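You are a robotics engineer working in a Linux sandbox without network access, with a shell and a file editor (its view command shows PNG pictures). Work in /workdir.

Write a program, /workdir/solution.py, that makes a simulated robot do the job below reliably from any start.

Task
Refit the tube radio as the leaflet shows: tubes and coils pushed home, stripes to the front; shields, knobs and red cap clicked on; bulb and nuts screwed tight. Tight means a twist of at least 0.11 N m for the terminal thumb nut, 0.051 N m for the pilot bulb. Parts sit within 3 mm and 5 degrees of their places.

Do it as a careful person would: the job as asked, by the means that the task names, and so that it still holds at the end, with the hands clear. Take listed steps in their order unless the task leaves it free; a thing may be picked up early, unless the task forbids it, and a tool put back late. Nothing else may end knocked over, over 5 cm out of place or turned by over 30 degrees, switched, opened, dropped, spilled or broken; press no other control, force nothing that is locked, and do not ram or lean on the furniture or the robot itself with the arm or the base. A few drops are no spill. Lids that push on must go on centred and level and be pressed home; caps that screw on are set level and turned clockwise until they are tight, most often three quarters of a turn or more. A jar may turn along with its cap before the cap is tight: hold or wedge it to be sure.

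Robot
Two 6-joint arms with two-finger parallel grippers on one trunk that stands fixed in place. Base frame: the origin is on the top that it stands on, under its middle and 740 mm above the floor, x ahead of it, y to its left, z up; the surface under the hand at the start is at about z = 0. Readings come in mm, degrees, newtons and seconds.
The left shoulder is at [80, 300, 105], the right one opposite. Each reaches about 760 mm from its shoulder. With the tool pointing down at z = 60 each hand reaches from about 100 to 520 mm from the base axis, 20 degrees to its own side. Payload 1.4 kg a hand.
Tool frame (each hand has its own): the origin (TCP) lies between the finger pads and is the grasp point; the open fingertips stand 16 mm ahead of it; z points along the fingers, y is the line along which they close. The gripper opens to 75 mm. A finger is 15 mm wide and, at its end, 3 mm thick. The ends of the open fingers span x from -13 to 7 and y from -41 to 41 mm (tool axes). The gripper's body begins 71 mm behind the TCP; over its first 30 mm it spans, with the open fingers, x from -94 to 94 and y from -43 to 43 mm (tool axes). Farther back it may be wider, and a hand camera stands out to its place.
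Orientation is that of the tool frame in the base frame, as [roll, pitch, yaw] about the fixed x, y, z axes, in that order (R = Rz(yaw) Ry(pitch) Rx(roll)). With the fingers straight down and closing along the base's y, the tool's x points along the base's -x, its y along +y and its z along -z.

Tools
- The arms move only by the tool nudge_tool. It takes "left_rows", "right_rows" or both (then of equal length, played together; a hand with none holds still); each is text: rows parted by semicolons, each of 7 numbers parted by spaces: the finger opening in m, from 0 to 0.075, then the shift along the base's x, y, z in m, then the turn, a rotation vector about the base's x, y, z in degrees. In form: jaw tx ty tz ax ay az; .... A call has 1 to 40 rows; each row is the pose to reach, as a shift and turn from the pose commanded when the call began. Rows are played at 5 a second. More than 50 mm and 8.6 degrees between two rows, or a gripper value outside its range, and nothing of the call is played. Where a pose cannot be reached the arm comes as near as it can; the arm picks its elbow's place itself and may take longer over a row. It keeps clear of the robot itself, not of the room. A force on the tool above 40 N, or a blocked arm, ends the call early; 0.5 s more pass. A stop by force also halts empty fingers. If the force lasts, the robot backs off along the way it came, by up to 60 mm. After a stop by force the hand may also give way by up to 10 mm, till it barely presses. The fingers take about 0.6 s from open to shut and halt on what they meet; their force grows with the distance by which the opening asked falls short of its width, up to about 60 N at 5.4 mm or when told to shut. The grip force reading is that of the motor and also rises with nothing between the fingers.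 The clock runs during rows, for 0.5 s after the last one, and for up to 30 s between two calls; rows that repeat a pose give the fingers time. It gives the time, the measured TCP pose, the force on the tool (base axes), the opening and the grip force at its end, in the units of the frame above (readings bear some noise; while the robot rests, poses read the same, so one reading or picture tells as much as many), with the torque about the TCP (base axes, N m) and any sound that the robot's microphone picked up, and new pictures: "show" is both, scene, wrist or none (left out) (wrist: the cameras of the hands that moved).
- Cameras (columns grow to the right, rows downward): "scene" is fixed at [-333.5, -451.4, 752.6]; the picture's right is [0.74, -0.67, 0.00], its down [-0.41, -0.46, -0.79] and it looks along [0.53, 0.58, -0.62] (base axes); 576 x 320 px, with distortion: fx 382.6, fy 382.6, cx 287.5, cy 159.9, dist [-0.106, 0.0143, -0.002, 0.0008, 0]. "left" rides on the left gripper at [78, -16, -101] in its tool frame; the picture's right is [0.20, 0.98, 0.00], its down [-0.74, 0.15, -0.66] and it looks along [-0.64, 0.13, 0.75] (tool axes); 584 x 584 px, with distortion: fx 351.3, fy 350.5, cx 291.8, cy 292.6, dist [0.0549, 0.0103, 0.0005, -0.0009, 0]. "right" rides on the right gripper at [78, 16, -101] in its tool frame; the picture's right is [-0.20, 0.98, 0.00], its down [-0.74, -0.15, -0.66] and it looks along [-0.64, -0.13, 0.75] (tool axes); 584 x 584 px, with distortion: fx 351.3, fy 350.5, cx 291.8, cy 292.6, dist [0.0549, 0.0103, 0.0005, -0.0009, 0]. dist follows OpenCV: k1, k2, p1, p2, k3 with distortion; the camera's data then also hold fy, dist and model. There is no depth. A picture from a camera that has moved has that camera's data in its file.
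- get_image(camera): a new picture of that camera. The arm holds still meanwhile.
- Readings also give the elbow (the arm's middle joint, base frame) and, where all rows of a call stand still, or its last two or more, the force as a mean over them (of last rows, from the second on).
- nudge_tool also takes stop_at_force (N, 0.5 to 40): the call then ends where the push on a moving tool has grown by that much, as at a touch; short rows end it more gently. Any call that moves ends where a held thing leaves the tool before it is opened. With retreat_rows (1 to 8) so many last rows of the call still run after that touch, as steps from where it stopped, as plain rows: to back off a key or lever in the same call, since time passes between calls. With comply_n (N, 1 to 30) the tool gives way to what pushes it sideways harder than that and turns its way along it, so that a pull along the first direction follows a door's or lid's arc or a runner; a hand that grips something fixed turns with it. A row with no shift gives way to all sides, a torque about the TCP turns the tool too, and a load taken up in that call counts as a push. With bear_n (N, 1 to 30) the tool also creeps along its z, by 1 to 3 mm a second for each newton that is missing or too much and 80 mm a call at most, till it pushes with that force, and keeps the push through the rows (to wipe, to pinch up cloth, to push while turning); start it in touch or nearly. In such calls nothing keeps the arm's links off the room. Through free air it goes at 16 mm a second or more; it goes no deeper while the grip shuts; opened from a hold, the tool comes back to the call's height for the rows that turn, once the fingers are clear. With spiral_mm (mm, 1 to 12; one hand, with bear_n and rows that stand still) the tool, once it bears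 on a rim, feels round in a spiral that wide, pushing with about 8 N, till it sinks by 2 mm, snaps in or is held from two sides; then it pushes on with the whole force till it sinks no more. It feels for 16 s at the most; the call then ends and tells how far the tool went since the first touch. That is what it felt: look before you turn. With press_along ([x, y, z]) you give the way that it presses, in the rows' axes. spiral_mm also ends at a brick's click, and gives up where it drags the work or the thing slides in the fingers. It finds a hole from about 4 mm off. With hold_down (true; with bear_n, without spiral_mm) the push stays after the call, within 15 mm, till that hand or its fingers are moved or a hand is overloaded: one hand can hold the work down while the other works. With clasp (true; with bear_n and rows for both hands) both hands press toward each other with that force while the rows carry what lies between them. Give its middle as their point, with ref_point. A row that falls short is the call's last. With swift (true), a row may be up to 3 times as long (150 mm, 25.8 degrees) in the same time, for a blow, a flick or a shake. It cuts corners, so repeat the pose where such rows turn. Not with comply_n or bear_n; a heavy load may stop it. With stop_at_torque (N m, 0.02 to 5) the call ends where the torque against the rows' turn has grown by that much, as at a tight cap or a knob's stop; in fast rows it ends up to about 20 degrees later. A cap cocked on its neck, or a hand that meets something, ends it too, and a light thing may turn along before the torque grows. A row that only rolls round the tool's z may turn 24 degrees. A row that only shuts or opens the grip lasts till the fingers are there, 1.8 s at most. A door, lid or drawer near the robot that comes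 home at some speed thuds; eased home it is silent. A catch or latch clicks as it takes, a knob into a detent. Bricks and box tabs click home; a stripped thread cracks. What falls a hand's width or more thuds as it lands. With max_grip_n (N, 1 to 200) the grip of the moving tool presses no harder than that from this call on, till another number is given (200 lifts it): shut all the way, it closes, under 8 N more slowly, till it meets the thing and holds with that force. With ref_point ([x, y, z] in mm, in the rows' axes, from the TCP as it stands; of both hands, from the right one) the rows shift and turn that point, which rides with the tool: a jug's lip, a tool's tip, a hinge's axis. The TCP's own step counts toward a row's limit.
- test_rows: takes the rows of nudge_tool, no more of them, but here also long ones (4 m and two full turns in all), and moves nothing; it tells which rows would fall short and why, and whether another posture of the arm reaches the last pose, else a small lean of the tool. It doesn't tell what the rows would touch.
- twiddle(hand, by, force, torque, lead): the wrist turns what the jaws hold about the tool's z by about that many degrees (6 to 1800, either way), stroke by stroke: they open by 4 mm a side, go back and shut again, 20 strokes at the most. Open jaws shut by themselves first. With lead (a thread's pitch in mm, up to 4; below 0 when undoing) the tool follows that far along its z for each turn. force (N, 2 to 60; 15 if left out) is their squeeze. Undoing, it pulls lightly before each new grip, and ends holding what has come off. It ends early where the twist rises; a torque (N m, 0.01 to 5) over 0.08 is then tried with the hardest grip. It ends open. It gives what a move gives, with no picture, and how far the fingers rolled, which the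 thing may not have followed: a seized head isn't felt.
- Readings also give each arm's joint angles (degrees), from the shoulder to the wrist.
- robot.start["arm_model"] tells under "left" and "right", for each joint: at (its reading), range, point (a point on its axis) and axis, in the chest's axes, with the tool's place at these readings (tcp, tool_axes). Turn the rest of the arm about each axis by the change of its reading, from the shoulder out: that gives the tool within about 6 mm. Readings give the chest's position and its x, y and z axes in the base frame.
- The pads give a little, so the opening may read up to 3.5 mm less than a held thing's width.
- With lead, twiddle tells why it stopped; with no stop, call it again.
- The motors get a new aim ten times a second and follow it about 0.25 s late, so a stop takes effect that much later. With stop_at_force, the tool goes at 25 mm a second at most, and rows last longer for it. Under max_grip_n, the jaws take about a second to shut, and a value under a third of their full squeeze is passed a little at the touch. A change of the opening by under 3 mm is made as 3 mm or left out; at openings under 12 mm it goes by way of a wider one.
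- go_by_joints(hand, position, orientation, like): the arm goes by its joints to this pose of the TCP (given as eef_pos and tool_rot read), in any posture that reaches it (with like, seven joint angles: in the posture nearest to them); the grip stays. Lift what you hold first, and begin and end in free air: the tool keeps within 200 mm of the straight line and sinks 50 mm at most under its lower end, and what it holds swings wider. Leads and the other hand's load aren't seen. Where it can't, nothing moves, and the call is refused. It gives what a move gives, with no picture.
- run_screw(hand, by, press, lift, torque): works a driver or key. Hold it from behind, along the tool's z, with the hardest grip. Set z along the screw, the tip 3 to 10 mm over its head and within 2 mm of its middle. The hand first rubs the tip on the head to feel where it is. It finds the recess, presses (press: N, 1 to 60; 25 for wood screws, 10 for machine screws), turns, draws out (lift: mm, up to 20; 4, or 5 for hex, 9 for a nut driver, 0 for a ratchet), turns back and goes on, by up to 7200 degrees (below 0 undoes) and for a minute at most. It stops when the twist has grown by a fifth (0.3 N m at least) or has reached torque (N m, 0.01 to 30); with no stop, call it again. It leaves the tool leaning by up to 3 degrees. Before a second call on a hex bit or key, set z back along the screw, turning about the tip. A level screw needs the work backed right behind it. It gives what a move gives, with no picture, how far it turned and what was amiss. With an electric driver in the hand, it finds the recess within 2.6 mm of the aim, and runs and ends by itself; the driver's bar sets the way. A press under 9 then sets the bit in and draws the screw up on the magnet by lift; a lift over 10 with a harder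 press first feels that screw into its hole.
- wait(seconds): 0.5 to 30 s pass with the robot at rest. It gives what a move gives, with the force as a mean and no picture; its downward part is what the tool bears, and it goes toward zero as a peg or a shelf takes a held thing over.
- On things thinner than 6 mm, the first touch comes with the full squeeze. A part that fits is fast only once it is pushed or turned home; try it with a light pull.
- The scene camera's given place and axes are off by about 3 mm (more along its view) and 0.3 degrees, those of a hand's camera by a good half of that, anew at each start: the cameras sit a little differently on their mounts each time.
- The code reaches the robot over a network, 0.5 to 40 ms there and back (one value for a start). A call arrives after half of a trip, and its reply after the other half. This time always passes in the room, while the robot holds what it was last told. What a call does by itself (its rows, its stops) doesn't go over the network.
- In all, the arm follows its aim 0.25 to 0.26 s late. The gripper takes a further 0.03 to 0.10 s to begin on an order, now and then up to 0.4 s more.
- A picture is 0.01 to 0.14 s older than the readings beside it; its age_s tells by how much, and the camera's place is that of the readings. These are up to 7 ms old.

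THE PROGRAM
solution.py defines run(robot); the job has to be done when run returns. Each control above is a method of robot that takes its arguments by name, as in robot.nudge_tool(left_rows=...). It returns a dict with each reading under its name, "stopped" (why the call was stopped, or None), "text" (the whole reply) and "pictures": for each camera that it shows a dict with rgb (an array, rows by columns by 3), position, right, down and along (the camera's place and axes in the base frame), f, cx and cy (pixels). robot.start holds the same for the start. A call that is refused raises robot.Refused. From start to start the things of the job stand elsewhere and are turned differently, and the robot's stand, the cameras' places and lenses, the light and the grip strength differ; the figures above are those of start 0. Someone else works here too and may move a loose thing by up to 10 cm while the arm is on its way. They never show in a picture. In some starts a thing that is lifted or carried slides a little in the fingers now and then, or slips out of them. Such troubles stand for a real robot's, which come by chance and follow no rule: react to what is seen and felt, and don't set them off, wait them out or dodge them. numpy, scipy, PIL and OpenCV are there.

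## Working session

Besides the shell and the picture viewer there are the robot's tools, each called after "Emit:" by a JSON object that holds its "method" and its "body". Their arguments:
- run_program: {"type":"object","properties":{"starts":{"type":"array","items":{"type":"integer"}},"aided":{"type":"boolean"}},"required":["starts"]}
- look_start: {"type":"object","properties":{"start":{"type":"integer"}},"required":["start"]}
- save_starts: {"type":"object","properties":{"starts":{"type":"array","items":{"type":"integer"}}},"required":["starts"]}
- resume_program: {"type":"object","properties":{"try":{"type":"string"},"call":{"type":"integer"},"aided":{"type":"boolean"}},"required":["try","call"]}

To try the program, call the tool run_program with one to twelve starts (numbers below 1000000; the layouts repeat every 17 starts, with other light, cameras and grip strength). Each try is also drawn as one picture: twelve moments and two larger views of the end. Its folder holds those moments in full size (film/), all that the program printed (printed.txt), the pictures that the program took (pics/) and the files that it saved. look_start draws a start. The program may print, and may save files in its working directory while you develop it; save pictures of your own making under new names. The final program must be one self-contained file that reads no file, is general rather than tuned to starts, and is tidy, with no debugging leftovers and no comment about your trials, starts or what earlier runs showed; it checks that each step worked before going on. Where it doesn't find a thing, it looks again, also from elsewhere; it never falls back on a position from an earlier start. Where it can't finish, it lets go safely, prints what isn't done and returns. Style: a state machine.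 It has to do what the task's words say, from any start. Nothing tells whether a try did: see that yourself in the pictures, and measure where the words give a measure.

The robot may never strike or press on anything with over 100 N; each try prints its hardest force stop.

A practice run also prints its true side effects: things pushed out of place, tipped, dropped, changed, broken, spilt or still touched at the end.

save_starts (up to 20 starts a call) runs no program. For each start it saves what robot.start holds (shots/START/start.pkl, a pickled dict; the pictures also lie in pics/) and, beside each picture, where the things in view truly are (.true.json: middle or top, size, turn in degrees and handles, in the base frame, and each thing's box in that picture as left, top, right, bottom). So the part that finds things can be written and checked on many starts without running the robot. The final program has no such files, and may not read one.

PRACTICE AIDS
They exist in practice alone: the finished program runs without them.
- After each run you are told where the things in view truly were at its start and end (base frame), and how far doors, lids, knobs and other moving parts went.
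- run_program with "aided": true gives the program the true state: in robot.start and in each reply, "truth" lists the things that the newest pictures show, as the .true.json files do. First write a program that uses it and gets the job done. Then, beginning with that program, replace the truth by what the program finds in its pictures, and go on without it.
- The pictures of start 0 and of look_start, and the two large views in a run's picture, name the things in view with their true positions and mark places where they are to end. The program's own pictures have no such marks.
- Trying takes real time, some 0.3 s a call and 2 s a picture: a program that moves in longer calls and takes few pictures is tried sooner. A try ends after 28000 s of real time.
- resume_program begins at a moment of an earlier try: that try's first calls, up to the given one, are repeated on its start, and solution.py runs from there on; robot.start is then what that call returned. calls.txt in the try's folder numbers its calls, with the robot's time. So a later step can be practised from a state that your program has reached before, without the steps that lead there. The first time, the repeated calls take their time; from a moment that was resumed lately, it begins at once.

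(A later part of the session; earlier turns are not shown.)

Emit:
{"method": "run_program", "body": {"starts": [51,52,53,54,55,56,57,58,59], "aided": true}}

```text
start 51: the program ran to its end; ended at 2403 s after 1380 calls; force stops 0; side effects: none; picture: runs/024_start51/film.png
truly, at the start (base frame, mm): terminal thumb nut middle [416.0, 471.0, 7.0], turned -54.0 degrees; pilot bulb middle [412.0, -244.0, 8.0], turned -96.0 degrees; red bulb cap middle [462.0, -179.0, 14.0], turned -116.0 degrees; small knob middle [72.0, -97.0, 10.0], turned -164.0 degrees; large knob middle [98.0, 82.0, 10.0], turned 169.0 degrees; small knob middle [261.0, -80.0, 10.0], turned 44.0 degrees; red coil middle [360.0, -46.0, 41.0], turned -102.0 degrees; yellow coil middle [347.0, -105.0, 41.0], turned -102.0 degrees; blue coil middle [373.0, 12.0, 41.0], turned -102.0 degrees; slim tube middle [357.0, 591.0, 50.0], turned -65.0 degrees; tube shield middle [472.0, -14.0, 20.0], turned 95.0 degrees; tube shield middle [159.0, -67.0, 20.0], turned -108.0 degrees; power tube middle [435.0, 589.0, 62.0], turned -65.0 degrees; rectifier tube middle [405.0, 653.0, 63.0], turned -65.0 degrees; radio chassis middle [325.0, 260.0, 53.0], turned -90.0 degrees; leaflet middle [619.0, 290.0, 133.0], turned -88.0 degrees
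truly, at the end (base frame, mm): terminal thumb nut middle [257.0, 412.0, 63.0], turned -172.0 degrees; terminal thumb nut middle [257.0, 362.0, 63.0], turned -163.0 degrees; red bulb cap middle [257.0, 112.0, 70.0], turned -130.0 degrees; small knob middle [257.0, 172.0, 63.0], turned -164.0 degrees; large knob middle [257.0, 236.0, 63.0], turned 168.0 degrees; small knob middle [257.0, 302.0, 63.0], turned -176.0 degrees; red coil middle [323.0, 400.0, 71.0], turned -91.0 degrees; yellow coil middle [323.0, 260.0, 71.0], turned -91.0 degrees; tube shield middle [323.0, 330.0, 91.0], turned 173.0 degrees; tube shield middle [323.0, 190.0, 91.0], turned 160.0 degrees; power tube middle [392.0, 390.0, 92.0], turned -90.0 degrees; power tube middle [391.0, 315.0, 92.0], turned -90.0 degrees; rectifier tube middle [392.0, 235.0, 94.0], turned -90.0 degrees; tube holder middle [374.0, 638.0, 10.0], turned -65.0 degrees; radio chassis middle [325.0, 260.0, 53.0], turned -90.0 degrees; coil holder middle [355.0, -71.0, 10.0], turned -102.0 degrees
Looking from elsewhere, as there is no free way for the arm.
PICK: the pose is out of reach.
INSERT: the pilot bulb does not go into its place.
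The radio is refitted.

start 52: the program ran to its end; ended at 2149 s after 1223 calls; force stops 0; side effects: none; picture: runs/024_start52/film.png
truly, at the start (base frame, mm): terminal thumb nut middle [542.0, 453.0, 7.0], turned 67.0 degrees; terminal thumb nut middle [83.0, 487.0, 7.0], turned -76.0 degrees; pilot bulb middle [235.0, -122.0, 8.0], turned 73.0 degrees; red bulb cap middle [344.0, -388.0, 14.0], turned 7.0 degrees; red coil middle [359.0, -177.0, 41.0], turned -91.0 degrees; yellow coil middle [480.0, -286.0, 17.0], turned -89.0 degrees; blue coil middle [360.0, -117.0, 41.0], turned -91.0 degrees; slim tube middle [279.0, 474.0, 50.0], turned -97.0 degrees; slim tube middle [270.0, 405.0, 50.0], turned -97.0 degrees; tube shield middle [99.0, -10.0, 20.0], turned 110.0 degrees; tube shield middle [104.0, 129.0, 20.0], turned -37.0 degrees; power tube middle [352.0, 501.0, 62.0], turned -97.0 degrees; power tube middle [336.0, 362.0, 62.0], turned -97.0 degrees; rectifier tube middle [344.0, 431.0, 63.0], turned -97.0 degrees; tube holder middle [309.0, 435.0, 10.0], turned -97.0 degrees; coil holder middle [359.0, -202.0, 10.0], turned -91.0 degrees
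truly, at the end (base frame, mm): terminal thumb nut middle [207.0, 262.0, 63.0], turned 158.0 degrees; terminal thumb nut middle [207.0, 212.0, 63.0], turned -100.0 degrees; large knob middle [207.0, 86.0, 63.0], turned -124.0 degrees; small knob middle [207.0, 152.0, 63.0], turned 134.0 degrees; red coil middle [273.0, 250.0, 71.0], turned -90.0 degrees; yellow coil middle [511.0, -128.0, 17.0], turned -177.0 degrees; slim tube middle [279.0, 474.0, 50.0], turned -97.0 degrees; slim tube middle [270.0, 405.0, 50.0], turned -97.0 degrees; tube shield middle [99.0, -10.0, 20.0], turned 110.0 degrees; tube shield middle [104.0, 129.0, 20.0], turned -37.0 degrees; power tube middle [352.0, 501.0, 62.0], turned -97.0 degrees; power tube middle [336.0, 362.0, 62.0], turned -97.0 degrees; rectifier tube middle [344.0, 431.0, 63.0], turned -97.0 degrees; tube holder middle [309.0, 435.0, 10.0], turned -97.0 degrees; coil holder middle [359.0, -202.0, 10.0], turned -91.0 degrees
INSERT: the pilot bulb does not go into its place.
FASTEN: the pose is out of reach.
SET_DOWN: stopped in row 3 (right hand): the held thing left the tool; the commanded pose is now the measured one.
The yellow coil is not where it was.
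PLAN: no hand gets at the yellow coil.
PLAN: no hand gets at the yellow coil.
PLAN: no hand gets at the yellow coil.
PLAN: no hand gets at the yellow coil.
PLAN: no hand gets at the yellow coil.
PLAN: no hand gets at the yellow coil.
PLAN: no hand gets at the yellow coil.
PLAN: no hand gets at the yellow coil.
PLAN: no hand gets at the yellow coil.
PLAN: no hand gets at the yellow coil.
Not done: yellow coil, slim tube, slim tube, tube shield, tube shield, rectifier tube, power tube, power tube.

start 53: the program ran to its end; ended at 1478 s after 814 calls; force stops 0; side effects: none; picture: runs/024_start53/film.png
truly, at the start (base frame, mm): terminal thumb nut middle [477.0, 236.0, 7.0], turned 56.0 degrees; terminal thumb nut middle [389.0, 397.0, 7.0], turned 157.0 degrees; red bulb cap middle [211.0, -249.0, 14.0], turned -78.0 degrees; large knob middle [165.0, 292.0, 10.0], turned 95.0 degrees; small knob middle [450.0, -372.0, 10.0], turned -17.0 degrees; red coil middle [415.0, -150.0, 41.0], turned -90.0 degrees; yellow coil middle [492.0, -253.0, 17.0], turned -90.0 degrees; blue coil middle [415.0, -90.0, 41.0], turned -90.0 degrees; slim tube middle [228.0, 517.0, 50.0], turned -79.0 degrees; slim tube middle [242.0, 449.0, 50.0], turned -79.0 degrees; tube shield middle [303.0, -204.0, 20.0], turned -55.0 degrees; tube shield middle [331.0, -97.0, 20.0], turned 133.0 degrees; power tube middle [290.0, 565.0, 62.0], turned -79.0 degrees; power tube middle [317.0, 428.0, 62.0], turned -79.0 degrees; rectifier tube middle [304.0, 496.0, 63.0], turned -79.0 degrees; coil holder middle [415.0, -175.0, 10.0], turned -90.0 degrees
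truly, at the end (base frame, mm): terminal thumb nut middle [257.0, 312.0, 63.0], turned -14.0 degrees; terminal thumb nut middle [257.0, 262.0, 63.0], turned 145.0 degrees; red bulb cap middle [257.0, 12.0, 70.0], turned -119.0 degrees; small knob middle [257.0, 72.0, 63.0], turned -126.0 degrees; large knob middle [165.0, 292.0, 10.0], turned 95.0 degrees; small knob middle [257.0, 202.0, 63.0], turned 54.0 degrees; red coil middle [415.0, -150.0, 41.0], turned -90.0 degrees; yellow coil middle [492.0, -253.0, 17.0], turned -90.0 degrees; slim tube middle [228.0, 517.0, 50.0], turned -79.0 degrees; slim tube middle [242.0, 449.0, 50.0], turned -79.0 degrees; tube shield middle [303.0, -204.0, 20.0], turned -55.0 degrees; power tube middle [290.0, 565.0, 62.0], turned -79.0 degrees; power tube middle [317.0, 428.0, 62.0], turned -79.0 degrees; rectifier tube middle [304.0, 496.0, 63.0], turned -79.0 degrees; tube holder middle [269.0, 490.0, 10.0], turned -79.0 degrees; coil holder middle [415.0, -175.0, 10.0], turned -90.0 degrees
PICK: the pose is out of reach.
PICK: the fingers do not get round the large knob.
PICK: the pose is out of reach.
PICK: the pose is out of reach.
PICK: the pose is out of reach.
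PICK: the pose is out of reach.
PICK: the pose is out of reach.
PICK: the pose is out of reach.
PICK: the pose is out of reach.
PICK: the pose is out of reach.
PICK: the pose is out of reach.
Not done: large knob, blue coil, yellow coil, red coil, slim tube, slim tube, tube shield, tube shield, rectifier tube, power tube, power tube.

start 54: the program ran to its end; ended at 2216 s after 1268 calls; force stops 0; side effects: none; picture: runs/024_start54/film.png
truly, at the start (base frame, mm): terminal thumb nut middle [386.0, 469.0, 7.0], turned -74.0 degrees; terminal thumb nut middle [223.0, 423.0, 7.0], turned -162.0 degrees; red bulb cap middle [125.0, -34.0, 14.0], turned 8.0 degrees; large knob middle [268.0, -431.0, 10.0], turned -162.0 degrees; small knob middle [272.0, -275.0, 10.0], turned 0.0 degrees; red coil middle [380.0, -327.0, 41.0], turned -93.0 degrees; yellow coil middle [376.0, -387.0, 41.0], turned -93.0 degrees; blue coil middle [383.0, -267.0, 41.0], turned -93.0 degrees; slim tube middle [390.0, 306.0, 50.0], turned -88.0 degrees; slim tube middle [393.0, 236.0, 50.0], turned -88.0 degrees; tube shield middle [529.0, -436.0, 20.0], turned -133.0 degrees; tube shield middle [162.0, -195.0, 20.0], turned 95.0 degrees; power tube middle [459.0, 344.0, 62.0], turned -88.0 degrees; power tube middle [465.0, 204.0, 62.0], turned -88.0 degrees; rectifier tube middle [462.0, 274.0, 63.0], turned -88.0 degrees; tube holder middle [427.0, 273.0, 10.0], turned -88.0 degrees
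truly, at the end (base frame, mm): red bulb cap middle [257.0, -188.0, 70.0], turned 131.0 degrees; small knob middle [257.0, -128.0, 63.0], turned 48.0 degrees; red coil middle [323.0, 100.0, 71.0], turned -90.0 degrees; yellow coil middle [323.0, -40.0, 71.0], turned -90.0 degrees; blue coil middle [323.0, -180.0, 71.0], turned -90.0 degrees; tube shield middle [323.0, 30.0, 91.0], turned 164.0 degrees; tube shield middle [323.0, -110.0, 91.0], turned 71.0 degrees; power tube middle [392.0, 15.0, 92.0], turned -90.0 degrees; power tube middle [391.0, 90.0, 92.0], turned -90.0 degrees; rectifier tube middle [391.0, -65.0, 94.0], turned -90.0 degrees; coil holder middle [378.0, -352.0, 10.0], turned -93.0 degrees; tube holder middle [427.0, 273.0, 10.0], turned -87.0 degrees
The radio is refitted.

start 55: the program ran to its end; ended at 2429 s after 1395 calls; force stops 0; side effects: none; picture: runs/024_start55/film.png
truly, at the start (base frame, mm): terminal thumb nut middle [31.0, 127.0, 7.0], turned 20.0 degrees; terminal thumb nut middle [476.0, 214.0, 7.0], turned -30.0 degrees; red bulb cap middle [421.0, -600.0, 14.0], turned -2.0 degrees; small knob middle [296.0, -460.0, 10.0], turned 44.0 degrees; large knob middle [476.0, -171.0, 10.0], turned 106.0 degrees; small knob middle [479.0, -533.0, 10.0], turned -151.0 degrees; red coil middle [378.0, -370.0, 41.0], turned -90.0 degrees; yellow coil middle [377.0, -430.0, 41.0], turned -90.0 degrees; blue coil middle [378.0, -310.0, 41.0], turned -90.0 degrees; slim tube middle [319.0, 341.0, 50.0], turned -120.0 degrees; slim tube middle [284.0, 281.0, 50.0], turned -120.0 degrees; tube shield middle [481.0, -282.0, 20.0], turned 96.0 degrees; tube shield middle [189.0, -363.0, 20.0], turned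 41.0 degrees; power tube middle [397.0, 336.0, 62.0], turned -120.0 degrees; power tube middle [326.0, 215.0, 62.0], turned -120.0 degrees; rectifier tube middle [362.0, 276.0, 63.0], turned -120.0 degrees
truly, at the end (base frame, mm): terminal thumb nut middle [257.0, 62.0, 63.0], turned 81.0 degrees; terminal thumb nut middle [257.0, 112.0, 63.0], turned -50.0 degrees; red bulb cap middle [257.0, -188.0, 70.0], turned 137.0 degrees; small knob middle [257.0, 2.0, 63.0], turned 24.0 degrees; large knob middle [257.0, -64.0, 63.0], turned 46.0 degrees; small knob middle [257.0, -128.0, 63.0], turned 170.0 degrees; red coil middle [323.0, 100.0, 71.0], turned -90.0 degrees; yellow coil middle [323.0, -40.0, 71.0], turned -90.0 degrees; blue coil middle [323.0, -180.0, 71.0], turned -91.0 degrees; slim tube middle [323.0, -110.0, 80.0], turned -90.0 degrees; tube shield middle [323.0, 30.0, 91.0], turned -81.0 degrees; tube shield middle [122.0, -235.0, 20.0], turned -176.0 degrees; power tube middle [397.0, 336.0, 62.0], turned -120.0 degrees; power tube middle [326.0, 215.0, 62.0], turned -120.0 degrees; rectifier tube middle [362.0, 276.0, 63.0], turned -120.0 degrees; coil holder middle [377.0, -395.0, 10.0], turned -90.0 degrees
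The tube shield is not where it was.
PICK: the pose is out of reach.
The tube shield is not where it was.
PLAN: no hand gets at the tube shield.
PICK: the pose is out of reach.
PICK: the pose is out of reach.
PICK: the pose is out of reach.
PICK: the pose is out of reach.
PICK: the pose is out of reach.
PICK: the pose is out of reach.
PICK: the fingers do not get round the tube shield.
PICK: the pose is out of reach.
PICK: the pose is out of reach.
PICK: the fingers do not get round the tube shield.
PICK: the pose is out of reach.
Not done: tube shield, rectifier tube, power tube, power tube.

start 56: the program ran to its end; ended at 1748 s after 930 calls; force stops 0; side effects: none; picture: runs/024_start56/film.png
truly, at the start (base frame, mm): terminal thumb nut middle [469.0, 424.0, 7.0], turned -109.0 degrees; terminal thumb nut middle [460.0, 318.0, 7.0], turned 124.0 degrees; red bulb cap middle [155.0, -35.0, 14.0], turned -33.0 degrees; small knob middle [420.0, -255.0, 10.0], turned -84.0 degrees; large knob middle [114.0, -108.0, 10.0], turned 9.0 degrees; small knob middle [254.0, -236.0, 10.0], turned -92.0 degrees; red coil middle [436.0, -40.0, 41.0], turned -75.0 degrees; yellow coil middle [451.0, -98.0, 41.0], turned -75.0 degrees; blue coil middle [421.0, 18.0, 41.0], turned -75.0 degrees; slim tube middle [299.0, 601.0, 50.0], turned -58.0 degrees; slim tube middle [336.0, 541.0, 50.0], turned -58.0 degrees; tube shield middle [485.0, 185.0, 20.0], turned -85.0 degrees; tube shield middle [284.0, -130.0, 20.0], turned 83.0 degrees; power tube middle [341.0, 667.0, 62.0], turned -58.0 degrees; power tube middle [414.0, 548.0, 62.0], turned -58.0 degrees; rectifier tube middle [377.0, 608.0, 63.0], turned -58.0 degrees
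truly, at the end (base frame, mm): terminal thumb nut middle [255.0, 358.0, 63.0], turned -30.0 degrees; terminal thumb nut middle [255.0, 408.0, 63.0], turned 113.0 degrees; pilot bulb middle [293.0, 114.0, 58.0], turned -80.0 degrees; red bulb cap middle [155.0, -35.0, 14.0], turned -33.0 degrees; small knob middle [420.0, -255.0, 10.0], turned -84.0 degrees; large knob middle [114.0, -108.0, 10.0], turned 9.0 degrees; small knob middle [254.0, -236.0, 10.0], turned -92.0 degrees; red coil middle [436.0, -40.0, 41.0], turned -75.0 degrees; yellow coil middle [451.0, -98.0, 41.0], turned -75.0 degrees; blue coil middle [421.0, 18.0, 41.0], turned -75.0 degrees; slim tube middle [299.0, 601.0, 50.0], turned -58.0 degrees; slim tube middle [336.0, 541.0, 50.0], turned -58.0 degrees; tube shield middle [485.0, 185.0, 20.0], turned -85.0 degrees; power tube middle [341.0, 667.0, 62.0], turned -58.0 degrees; power tube middle [414.0, 548.0, 62.0], turned -58.0 degrees; rectifier tube middle [377.0, 608.0, 63.0], turned -58.0 degrees
PICK: the fingers missed the pilot bulb.
The pilot bulb is not where it was.
Looking from elsewhere, as there is no free way for the arm.
SEARCH: the pilot bulb is not to be found.
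Looking from elsewhere, as there is no free way for the arm.
SEARCH: the pilot bulb is not to be found.
Not done: pilot bulb, red cap, large knob, small knob, small knob, blue coil, yellow coil, red coil, slim tube, slim tube, tube shield, tube shield, rectifier tube, power tube, power tube.

start 57: the program ran to its end; ended at 2050 s after 1260 calls; force stops 0; side effects: radio chassis is still touched; picture: runs/024_start57/film.png
truly, at the start (base frame, mm): terminal thumb nut middle [125.0, -2.0, 7.0], turned 57.0 degrees; terminal thumb nut middle [105.0, -86.0, 7.0], turned -3.0 degrees; red bulb cap middle [313.0, -588.0, 14.0], turned 89.0 degrees; small knob middle [262.0, -463.0, 10.0], turned -3.0 degrees; large knob middle [65.0, -484.0, 10.0], turned -91.0 degrees; small knob middle [596.0, -543.0, 10.0], turned -163.0 degrees; red coil middle [415.0, -550.0, 41.0], turned -90.0 degrees; yellow coil middle [415.0, -610.0, 41.0], turned -90.0 degrees; blue coil middle [415.0, -490.0, 41.0], turned -90.0 degrees; slim tube middle [339.0, 130.0, 50.0], turned -84.0 degrees; slim tube middle [347.0, 61.0, 50.0], turned -84.0 degrees; tube shield middle [149.0, -736.0, 20.0], turned 153.0 degrees; tube shield middle [373.0, -789.0, 20.0], turned 68.0 degrees; power tube middle [405.0, 173.0, 62.0], turned -84.0 degrees; power tube middle [420.0, 33.0, 62.0], turned -84.0 degrees; rectifier tube middle [413.0, 103.0, 63.0], turned -84.0 degrees
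truly, at the end (base frame, mm): terminal thumb nut middle [257.0, -138.0, 63.0], turned 117.0 degrees; terminal thumb nut middle [257.0, -88.0, 63.0], turned 47.0 degrees; red bulb cap middle [257.0, -388.0, 70.0], turned -163.0 degrees; small knob middle [257.0, -328.0, 63.0], turned 127.0 degrees; large knob middle [257.0, -264.0, 63.0], turned -91.0 degrees; small knob middle [257.0, -198.0, 63.0], turned -66.0 degrees; red coil middle [323.0, -100.0, 71.0], turned -91.0 degrees; yellow coil middle [323.0, -240.0, 71.0], turned -90.0 degrees; blue coil middle [323.0, -380.0, 71.0], turned -90.0 degrees; slim tube middle [323.0, -310.0, 80.0], turned -90.0 degrees; slim tube middle [323.0, -170.0, 80.0], turned -90.0 degrees; tube shield middle [323.0, -170.0, 91.0], turned -159.0 degrees; tube shield middle [323.0, -310.0, 91.0], turned -175.0 degrees; power tube middle [405.0, 173.0, 62.0], turned -84.0 degrees; power tube middle [420.0, 33.0, 62.0], turned -84.0 degrees; rectifier tube middle [413.0, 103.0, 63.0], turned -84.0 degrees
Looking from elsewhere, as there is no free way for the arm.
PICK: the thumb nut does not show under the hand.
The thumb nut is not where it was.
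PICK: there is no free way for the arm.
PICK: there is no free way for the arm.
FASTEN: the pose is out of reach.
FASTEN: the pose is out of reach.
PICK: there is no free way for the arm.
PICK: there is no free way for the arm.
PICK: there is no free way for the arm.
PICK: there is no free way for the arm.
PICK: there is no free way for the arm.
PICK: there is no free way for the arm.
PICK: there is no free way for the arm.
PICK: there is no free way for the arm.
PICK: there is no free way for the arm.
PICK: there is no free way for the arm.

start 58: the program ran to its end; ended at 1117 s after 592 calls; force stops 0; side effects: none; picture: runs/024_start58/film.png
truly, at the start (base frame, mm): terminal thumb nut middle [228.0, 301.0, 7.0], turned 7.0 degrees; pilot bulb middle [346.0, -472.0, 8.0], turned -62.0 degrees; red bulb cap middle [475.0, -138.0, 14.0], turned 12.0 degrees; small knob middle [290.0, -473.0, 10.0], turned -33.0 degrees; large knob middle [171.0, -376.0, 10.0], turned 62.0 degrees; small knob middle [315.0, -557.0, 10.0], turned 170.0 degrees; red coil middle [465.0, -349.0, 41.0], turned -103.0 degrees; yellow coil middle [452.0, -408.0, 41.0], turned -103.0 degrees; blue coil middle [479.0, -291.0, 41.0], turned -103.0 degrees; slim tube middle [302.0, 311.0, 50.0], turned -91.0 degrees; slim tube middle [301.0, 241.0, 50.0], turned -91.0 degrees; tube shield middle [168.0, -503.0, 20.0], turned 128.0 degrees; tube shield middle [144.0, -123.0, 20.0], turned 79.0 degrees; power tube middle [373.0, 346.0, 62.0], turned -91.0 degrees; power tube middle [371.0, 206.0, 62.0], turned -91.0 degrees; rectifier tube middle [372.0, 276.0, 63.0], turned -91.0 degrees
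truly, at the end (base frame, mm): terminal thumb nut middle [257.0, 112.0, 63.0], turned -118.0 degrees; terminal thumb nut middle [257.0, 62.0, 63.0], turned -118.0 degrees; pilot bulb middle [257.0, -188.0, 67.0], turned 141.0 degrees; red bulb cap middle [475.0, -138.0, 14.0], turned 12.0 degrees; small knob middle [290.0, -473.0, 10.0], turned -33.0 degrees; large knob middle [171.0, -376.0, 10.0], turned 62.0 degrees; small knob middle [315.0, -557.0, 10.0], turned 170.0 degrees; red coil middle [465.0, -349.0, 41.0], turned -103.0 degrees; yellow coil middle [452.0, -408.0, 41.0], turned -103.0 degrees; blue coil middle [479.0, -291.0, 41.0], turned -103.0 degrees; slim tube middle [302.0, 311.0, 50.0], turned -91.0 degrees; slim tube middle [301.0, 241.0, 50.0], turned -91.0 degrees; tube shield middle [144.0, -123.0, 20.0], turned 79.0 degrees; power tube middle [373.0, 346.0, 62.0], turned -91.0 degrees; power tube middle [371.0, 206.0, 62.0], turned -91.0 degrees; rectifier tube middle [372.0, 276.0, 63.0], turned -91.0 degrees
PLAN: no hand gets at the red cap.
PLAN: no hand gets at the red cap.
PLAN: no hand gets at the red cap.
PLAN: no hand gets at the red cap.
PLAN: no hand gets at the red cap.
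PLAN: no hand gets at the red cap.
PLAN: no hand gets at the red cap.
PLAN: no hand gets at the red cap.
PLAN: no hand gets at the red cap.
PLAN: no hand gets at the red cap.
PLAN: no hand gets at the red cap.
Not done: red cap, large knob, small knob, small knob, blue coil, yellow coil, red coil, slim tube, slim tube, tube shield, tube shield, rectifier tube, power tube, power tube.

start 59: the program ran to its end; ended at 3013 s after 1606 calls; force stops 0; side effects: none; picture: runs/024_start59/film.png
truly, at the start (base frame, mm): terminal thumb nut middle [478.0, 248.0, 7.0], turned 165.0 degrees; terminal thumb nut middle [515.0, 435.0, 7.0], turned -120.0 degrees; pilot bulb middle [228.0, -333.0, 8.0], turned 147.0 degrees; red bulb cap middle [229.0, -175.0, 14.0], turned -43.0 degrees; small knob middle [426.0, -227.0, 10.0], turned 178.0 degrees; large knob middle [293.0, -412.0, 10.0], turned -77.0 degrees; small knob middle [498.0, -224.0, 10.0], turned 19.0 degrees; yellow coil middle [340.0, -217.0, 41.0], turned -74.0 degrees; blue coil middle [307.0, -102.0, 41.0], turned -74.0 degrees; slim tube middle [310.0, 513.0, 50.0], turned -95.0 degrees; slim tube middle [304.0, 443.0, 50.0], turned -95.0 degrees; tube shield middle [121.0, -133.0, 20.0], turned 17.0 degrees; tube shield middle [475.0, -102.0, 20.0], turned 86.0 degrees; power tube middle [383.0, 541.0, 62.0], turned -95.0 degrees; power tube middle [370.0, 402.0, 62.0], turned -95.0 degrees; rectifier tube middle [377.0, 471.0, 63.0], turned -95.0 degrees
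truly, at the end (base frame, mm): terminal thumb nut middle [257.0, 312.0, 63.0], turned 97.0 degrees; terminal thumb nut middle [257.0, 262.0, 63.0], turned 130.0 degrees; small knob middle [257.0, 202.0, 63.0], turned 21.0 degrees; red coil middle [323.0, 300.0, 71.0], turned -91.0 degrees; yellow coil middle [323.0, 160.0, 71.0], turned -89.0 degrees; blue coil middle [323.0, 20.0, 71.0], turned -91.0 degrees; tube shield middle [323.0, 90.0, 91.0], turned -40.0 degrees; tube shield middle [323.0, 230.0, 91.0], turned -103.0 degrees; power tube middle [391.0, 290.0, 92.0], turned -90.0 degrees; power tube middle [391.0, 215.0, 92.0], turned -90.0 degrees; rectifier tube middle [392.0, 135.0, 93.0], turned -90.0 degrees; tube holder middle [342.0, 475.0, 10.0], turned -95.0 degrees; coil holder middle [330.0, -184.0, 10.0], turned -74.0 degrees; radio chassis middle [325.0, 160.0, 53.0], turned -90.0 degrees
Looking from elsewhere, as there is no free way for the arm.
INSERT: the large knob does not go into its place.
INSERT: the small knob does not go into its place.
The tube shield is not where it was.
INSERT: the tube shield does not go into its place.
The tube shield is not where it was.
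The radio is refitted.
```

```bash
cd /workdir/runs; for r in 024_start51 024_start54 024_start59; do echo == $r; grep -E "^(MOVE|TROUBLE|stand|ABORT)|SLIP|STOP|refused|thud" $r/log.txt | cut -c1-150; tail -1 $r/log.txt; done
```

```text
== 024_start51
stand [-0.2 -0.1] clutter [('[637.4 -311.1]', '[60.5 83.2]'), ('[650. 880.]', '[83.2 52.1]'), ('[644. 534.]', '[76. 68.]')] leaflet [76. 213. 150.] ho
MOVE thumb nut 253 cost 0.1 left pitch 0 [77.1 443.9 7.] -> [242. 408. 56.] True cpu 0.1
  STOP left the pose is out of reach [53.8 -19.5 44.2 -19.9 3.8 -59.7] [1.1 0.6 0.7]
TROUBLE pick thumb nut Trouble('the pose is out of reach')
MOVE thumb nut 261 cost 0.1 left pitch 0 [77.2 443.8 7.] -> [242. 408. 56.] True cpu 0.1
MOVE thumb nut 514 cost 0.2 left pitch 0 [400.3 466.9 7.] -> [242. 358. 56.] True cpu 0.1
MOVE pilot bulb 777 cost 9.9 right pitch 75 [396.4 -249.4 7.5] -> [242. 108. 52.] True cpu 0.1
TROUBLE insert pilot bulb Trouble('the pilot bulb does not go into its place')
MOVE pilot bulb 1129 cost 10.4 right pitch 75 [397.9 -249.6 7.5] -> [242. 108. 52.] True cpu 0.1
MOVE pilot bulb 1235 cost 0.1 left pitch 0 [242. 108. 72.3] -> [242. 108. 57.3] True cpu 0.0
MOVE red cap 1390 cost 14.9 right pitch 110 [447.1 -184.4 13.3] -> [196.6 -279.2 13.8] False cpu 0.8
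  meas 132 [0.1 -0. -2.3 -0. 7.6 -0.1] 0.67/20 T[0.5 2.2 2.1] y137/152 t90/99 SLIP
MOVE red cap 1424 cost 7.6 right pitch 75 [197.8 -261.5 13.3] -> [242. 108. 50.] True cpu 0.9
MOVE red cap 1464 cost 0.3 left pitch 12 [242. 108. 70.7] -> [242. 108. 51.2] True cpu 0.1
MOVE large knob 1504 cost 0.6 left pitch 12 [82.6 76.4 10.1] -> [242. 232. 53.] True cpu 0.1
MOVE small knob 1557 cost 0.6 left pitch 12 [245.9 -84.4 10.1] -> [242. 298. 53.] True cpu 0.1
MOVE small knob 1621 cost 0.6 left pitch 12 [56.1 -102. 10.1] -> [242. 168. 53.] True cpu 0.1
MOVE blue coil 1676 cost 0.5 left pitch 12 [358.8 7.8 41.] -> [308. 116. 50.] True cpu 0.1
MOVE yellow coil 1730 cost 1.0 left pitch 24 [332.7 -109.4 41.] -> [308. 256. 50.] True cpu 0.1
MOVE red coil 1801 cost 0.3 left pitch 18 [345.5 -50.7 41.] -> [308. 396. 50.] True cpu 0.1
MOVE slim tube 1859 cost 0.8 left pitch 24 [311.7 651.3 50.] -> [308. 186. 50.] True cpu 0.0
MOVE slim tube 1924 cost 0.5 left pitch 18 [342. 587.8 50.] -> [308. 326. 50.] True cpu 0.0
MOVE tube shield 1990 cost 7.6 right pitch -54 [457. -18.7 19.7] -> [240. 0. 0.] False cpu 1.0
MOVE tube shield 2048 cost 0.6 left pitch 18 [238.9 0.7 41.] -> [308. 326. 50.] True cpu 0.1
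MOVE tube shield 2103 cost 7.6 left pitch -60 [144.9 -71.9 19.7] -> [140. 620. 0.] False cpu 1.2
MOVE tube shield 2152 cost 0.6 left pitch 18 [137.6 618.7 41.] -> [308. 186. 50.] True cpu 0.1
MOVE rectifier tube 2207 cost 2.2 left pitch 30 [389.1 649.3 63.] -> [376. 231. 50.] True cpu 0.0
MOVE power tube 2278 cost 0.9 left pitch 24 [419.1 585.7 61.5] -> [376. 311. 50.] True cpu 0.0
MOVE power tube 2348 cost 2.6 left pitch 36 [359.9 712.3 61.5] -> [376. 386. 50.] True cpu 0.0
 FINISH  2400.7 real 2780 cpu 89
== 024_start54
stand [-0.3 0.3] clutter [('[656. -630.]', '[84. 80.]')] leaflet [76. 213. 150.] holders ['[116.4 36.8]', '[68.3 107.2]']
MOVE thumb nut 249 cost 0.1 left pitch 0 [231.6 418.1 7.] -> [266. 108. 56.] True cpu 0.1
MOVE thumb nut 515 cost 0.1 left pitch 0 [394.9 463.6 7.] -> [266. 58. 56.] True cpu 0.1
MOVE pilot bulb 798 cost 13.0 right pitch -60 [218.6 -329.9 7.5] -> [266. -192. 52.] True cpu 0.1
MOVE pilot bulb 843 cost 0.3 right pitch 0 [266. -192. 69.1] -> [266. -192. 54.1] True cpu 0.0
MOVE red cap 1016 cost 14.4 left pitch -90 [134.7 -37.5 13.3] -> [138.3 -73.3 13.8] False cpu 0.7
MOVE red cap 1063 cost 7.6 left pitch 75 [119.5 -77.1 13.3] -> [266. -192. 50.] True cpu 0.8
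MOVE red cap 1122 cost 0.3 right pitch 12 [266. -192. 70.5] -> [266. -192. 51.] True cpu 0.0
MOVE large knob 1160 cost 0.7 right pitch 12 [276.4 -434.9 10.1] -> [266. -68. 53.] True cpu 0.1
MOVE small knob 1215 cost 0.8 right pitch 12 [281.5 -277.8 10.1] -> [266. -2. 53.] True cpu 0.1
MOVE small knob 1278 cost 0.7 right pitch 12 [265.9 -521.6 10.1] -> [266. -132. 53.] True cpu 0.1
MOVE blue coil 1330 cost 0.5 right pitch 12 [391.8 -270.8 41.] -> [332. -184. 50.] True cpu 0.1
MOVE yellow coil 1436 cost 0.5 right pitch 12 [385.7 -390.9 41.] -> [332. -44. 50.] True cpu 0.1
MOVE red coil 1495 cost 1.6 right pitch 24 [388.5 -330.1 41.] -> [332. 96. 50.] True cpu 0.1
MOVE slim tube 1557 cost 2.2 left pitch 30 [402.8 231.6 50.] -> [332. -114. 50.] True cpu 0.0
MOVE slim tube 1625 cost 0.8 left pitch 18 [399.9 300.2 50.] -> [332. 26. 50.] True cpu 0.0
MOVE tube shield 1681 cost 13.2 right pitch 130 [538.2 -439.9 19.7] -> [212.9 199.6 19.7] False cpu 1.1
  meas 198 [-1.2 -1.5 2.8 -0.5 -1.3 -0.6] 0.71/82 T[-2.9 -1.7 1.4] y97/-14 t90/89 SLIP
MOVE tube shield 1737 cost 5.8 left pitch 54 [214.8 237.3 19.7] -> [332. 26. 50.] True cpu 0.1
MOVE tube shield 1848 cost 7.8 right pitch -60 [173.6 -198.5 19.7] -> [140. -620. 0.] False cpu 1.1
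MOVE tube shield 1896 cost 0.7 right pitch 18 [140.9 -621.3 41.] -> [332. -114. 50.] True cpu 0.1
MOVE rectifier tube 1969 cost 4.4 left pitch 36 [470. 269.4 63.] -> [400. -69. 50.] True cpu 0.0
MOVE power tube 2040 cost 1.3 left pitch 24 [467.6 338.3 61.5] -> [400. 11. 50.] True cpu 0.0
MOVE power tube 2158 cost 0.7 left pitch 18 [473. 199.1 61.5] -> [400. 86. 50.] True cpu 0.0
 FINISH  2212.4 real 2615 cpu 82
== 024_start59
stand [-0.1 -0.1] clutter [('[669.6 -399.2]', '[67.2 90.]'), ('[672.8 794.4]', '[86.4 53.5]')] leaflet [76. 213. 150.] holders ['[107.6 67.2]', '[37.2
MOVE thumb nut 264 cost 0.1 left pitch 0 [487.3 260.3 7.] -> [266. 324. 56.] True cpu 0.1
MOVE thumb nut 533 cost 1.2 left pitch 0 [523.6 446. 7.] -> [266. 274. 56.] True cpu 0.1
MOVE pilot bulb 784 cost 9.7 right pitch 75 [236.5 -322.6 7.5] -> [266. 24. 52.] True cpu 0.1
MOVE pilot bulb 835 cost 0.1 left pitch 0 [266. 24. 72.9] -> [266. 24. 57.9] True cpu 0.0
MOVE red cap 1005 cost 8.1 left pitch -48 [237.6 -163.9 13.3] -> [266. 24. 50.] True cpu 0.9
MOVE red cap 1052 cost 0.5 left pitch 12 [266. 24. 69.7] -> [266. 24. 50.2] True cpu 0.1
MOVE large knob 1090 cost 1.6 right pitch 18 [303.4 -401.4 10.1] -> [266. 148. 53.] True cpu 0.1
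TROUBLE insert large knob Trouble('the large knob does not go into its place')
MOVE large knob 1370 cost 1.6 right pitch 18 [300.9 -402.2 10.1] -> [266. 148. 53.] True cpu 0.1
MOVE small knob 1465 cost 3.7 right pitch 30 [507.6 -213.4 10.1] -> [266. 214. 53.] True cpu 0.1
TROUBLE insert small knob Trouble('the small knob does not go into its place')
MOVE small knob 1756 cost 4.6 right pitch 36 [509.8 -211.9 10.1] -> [266. 214. 53.] True cpu 0.1
MOVE small knob 1850 cost 1.1 right pitch 12 [434.8 -215.8 10.1] -> [266. 84. 53.] True cpu 0.1
MOVE blue coil 1905 cost 1.0 right pitch 18 [316.4 -90.3 41.] -> [332. 32. 50.] True cpu 0.1
MOVE yellow coil 1978 cost 3.9 right pitch 36 [348.6 -207.1 41.] -> [332. 172. 50.] True cpu 0.1
MOVE red coil 2043 cost 2.5 left pitch 36 [332.1 -148.7 41.] -> [332. 312. 50.] True cpu 0.1
MOVE red coil 2053 cost 3.5 left pitch 36 [333.8 -147. 41.] -> [332. 312. 50.] True cpu 0.1
MOVE slim tube 2111 cost 0.7 left pitch 18 [319.1 525. 50.] -> [332. 102. 50.] True cpu 0.0
MOVE slim tube 2171 cost 0.5 left pitch 18 [312.9 455.4 50.] -> [332. 242. 50.] True cpu 0.0
MOVE tube shield 2232 cost 7.5 right pitch -60 [130.7 -121.8 19.7] -> [140. -60. 0.] False cpu 1.2
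MOVE tube shield 2303 cost 7.2 right pitch 54 [485.1 -89. 19.7] -> [332. 242. 50.] True cpu 0.1
  meas 233 [1. 0.7 4.6 -0.3 0.8 0.3] 0.61/80 T[-0.1 -2.8 3.7] y1/14 t90/91 SLIP
TROUBLE insert tube shield Trouble('the tube shield does not go into its place')
MOVE tube shield 2639 cost 7.3 right pitch 60 [486.9 -94. 19.7] -> [332. 242. 50.] True cpu 0.1
MOVE tube shield 2693 cost 0.2 left pitch 12 [332. 242. 92.7] -> [332. 242. 51.7] True cpu 0.1
MOVE tube shield 2764 cost 0.7 left pitch 18 [141.7 -58.9 41.] -> [332. 102. 50.] True cpu 0.2
MOVE rectifier tube 2835 cost 1.1 left pitch 18 [383.1 483.6 63.] -> [400. 147. 50.] True cpu 0.0
MOVE power tube 2903 cost 0.5 left pitch 18 [378.8 413. 61.5] -> [400. 227. 50.] True cpu 0.0
MOVE power tube 2964 cost 0.5 left pitch 18 [391.4 553.3 61.5] -> [400. 302. 50.] True cpu 0.0
 FINISH  3009.8 real 3697 cpu 99
```

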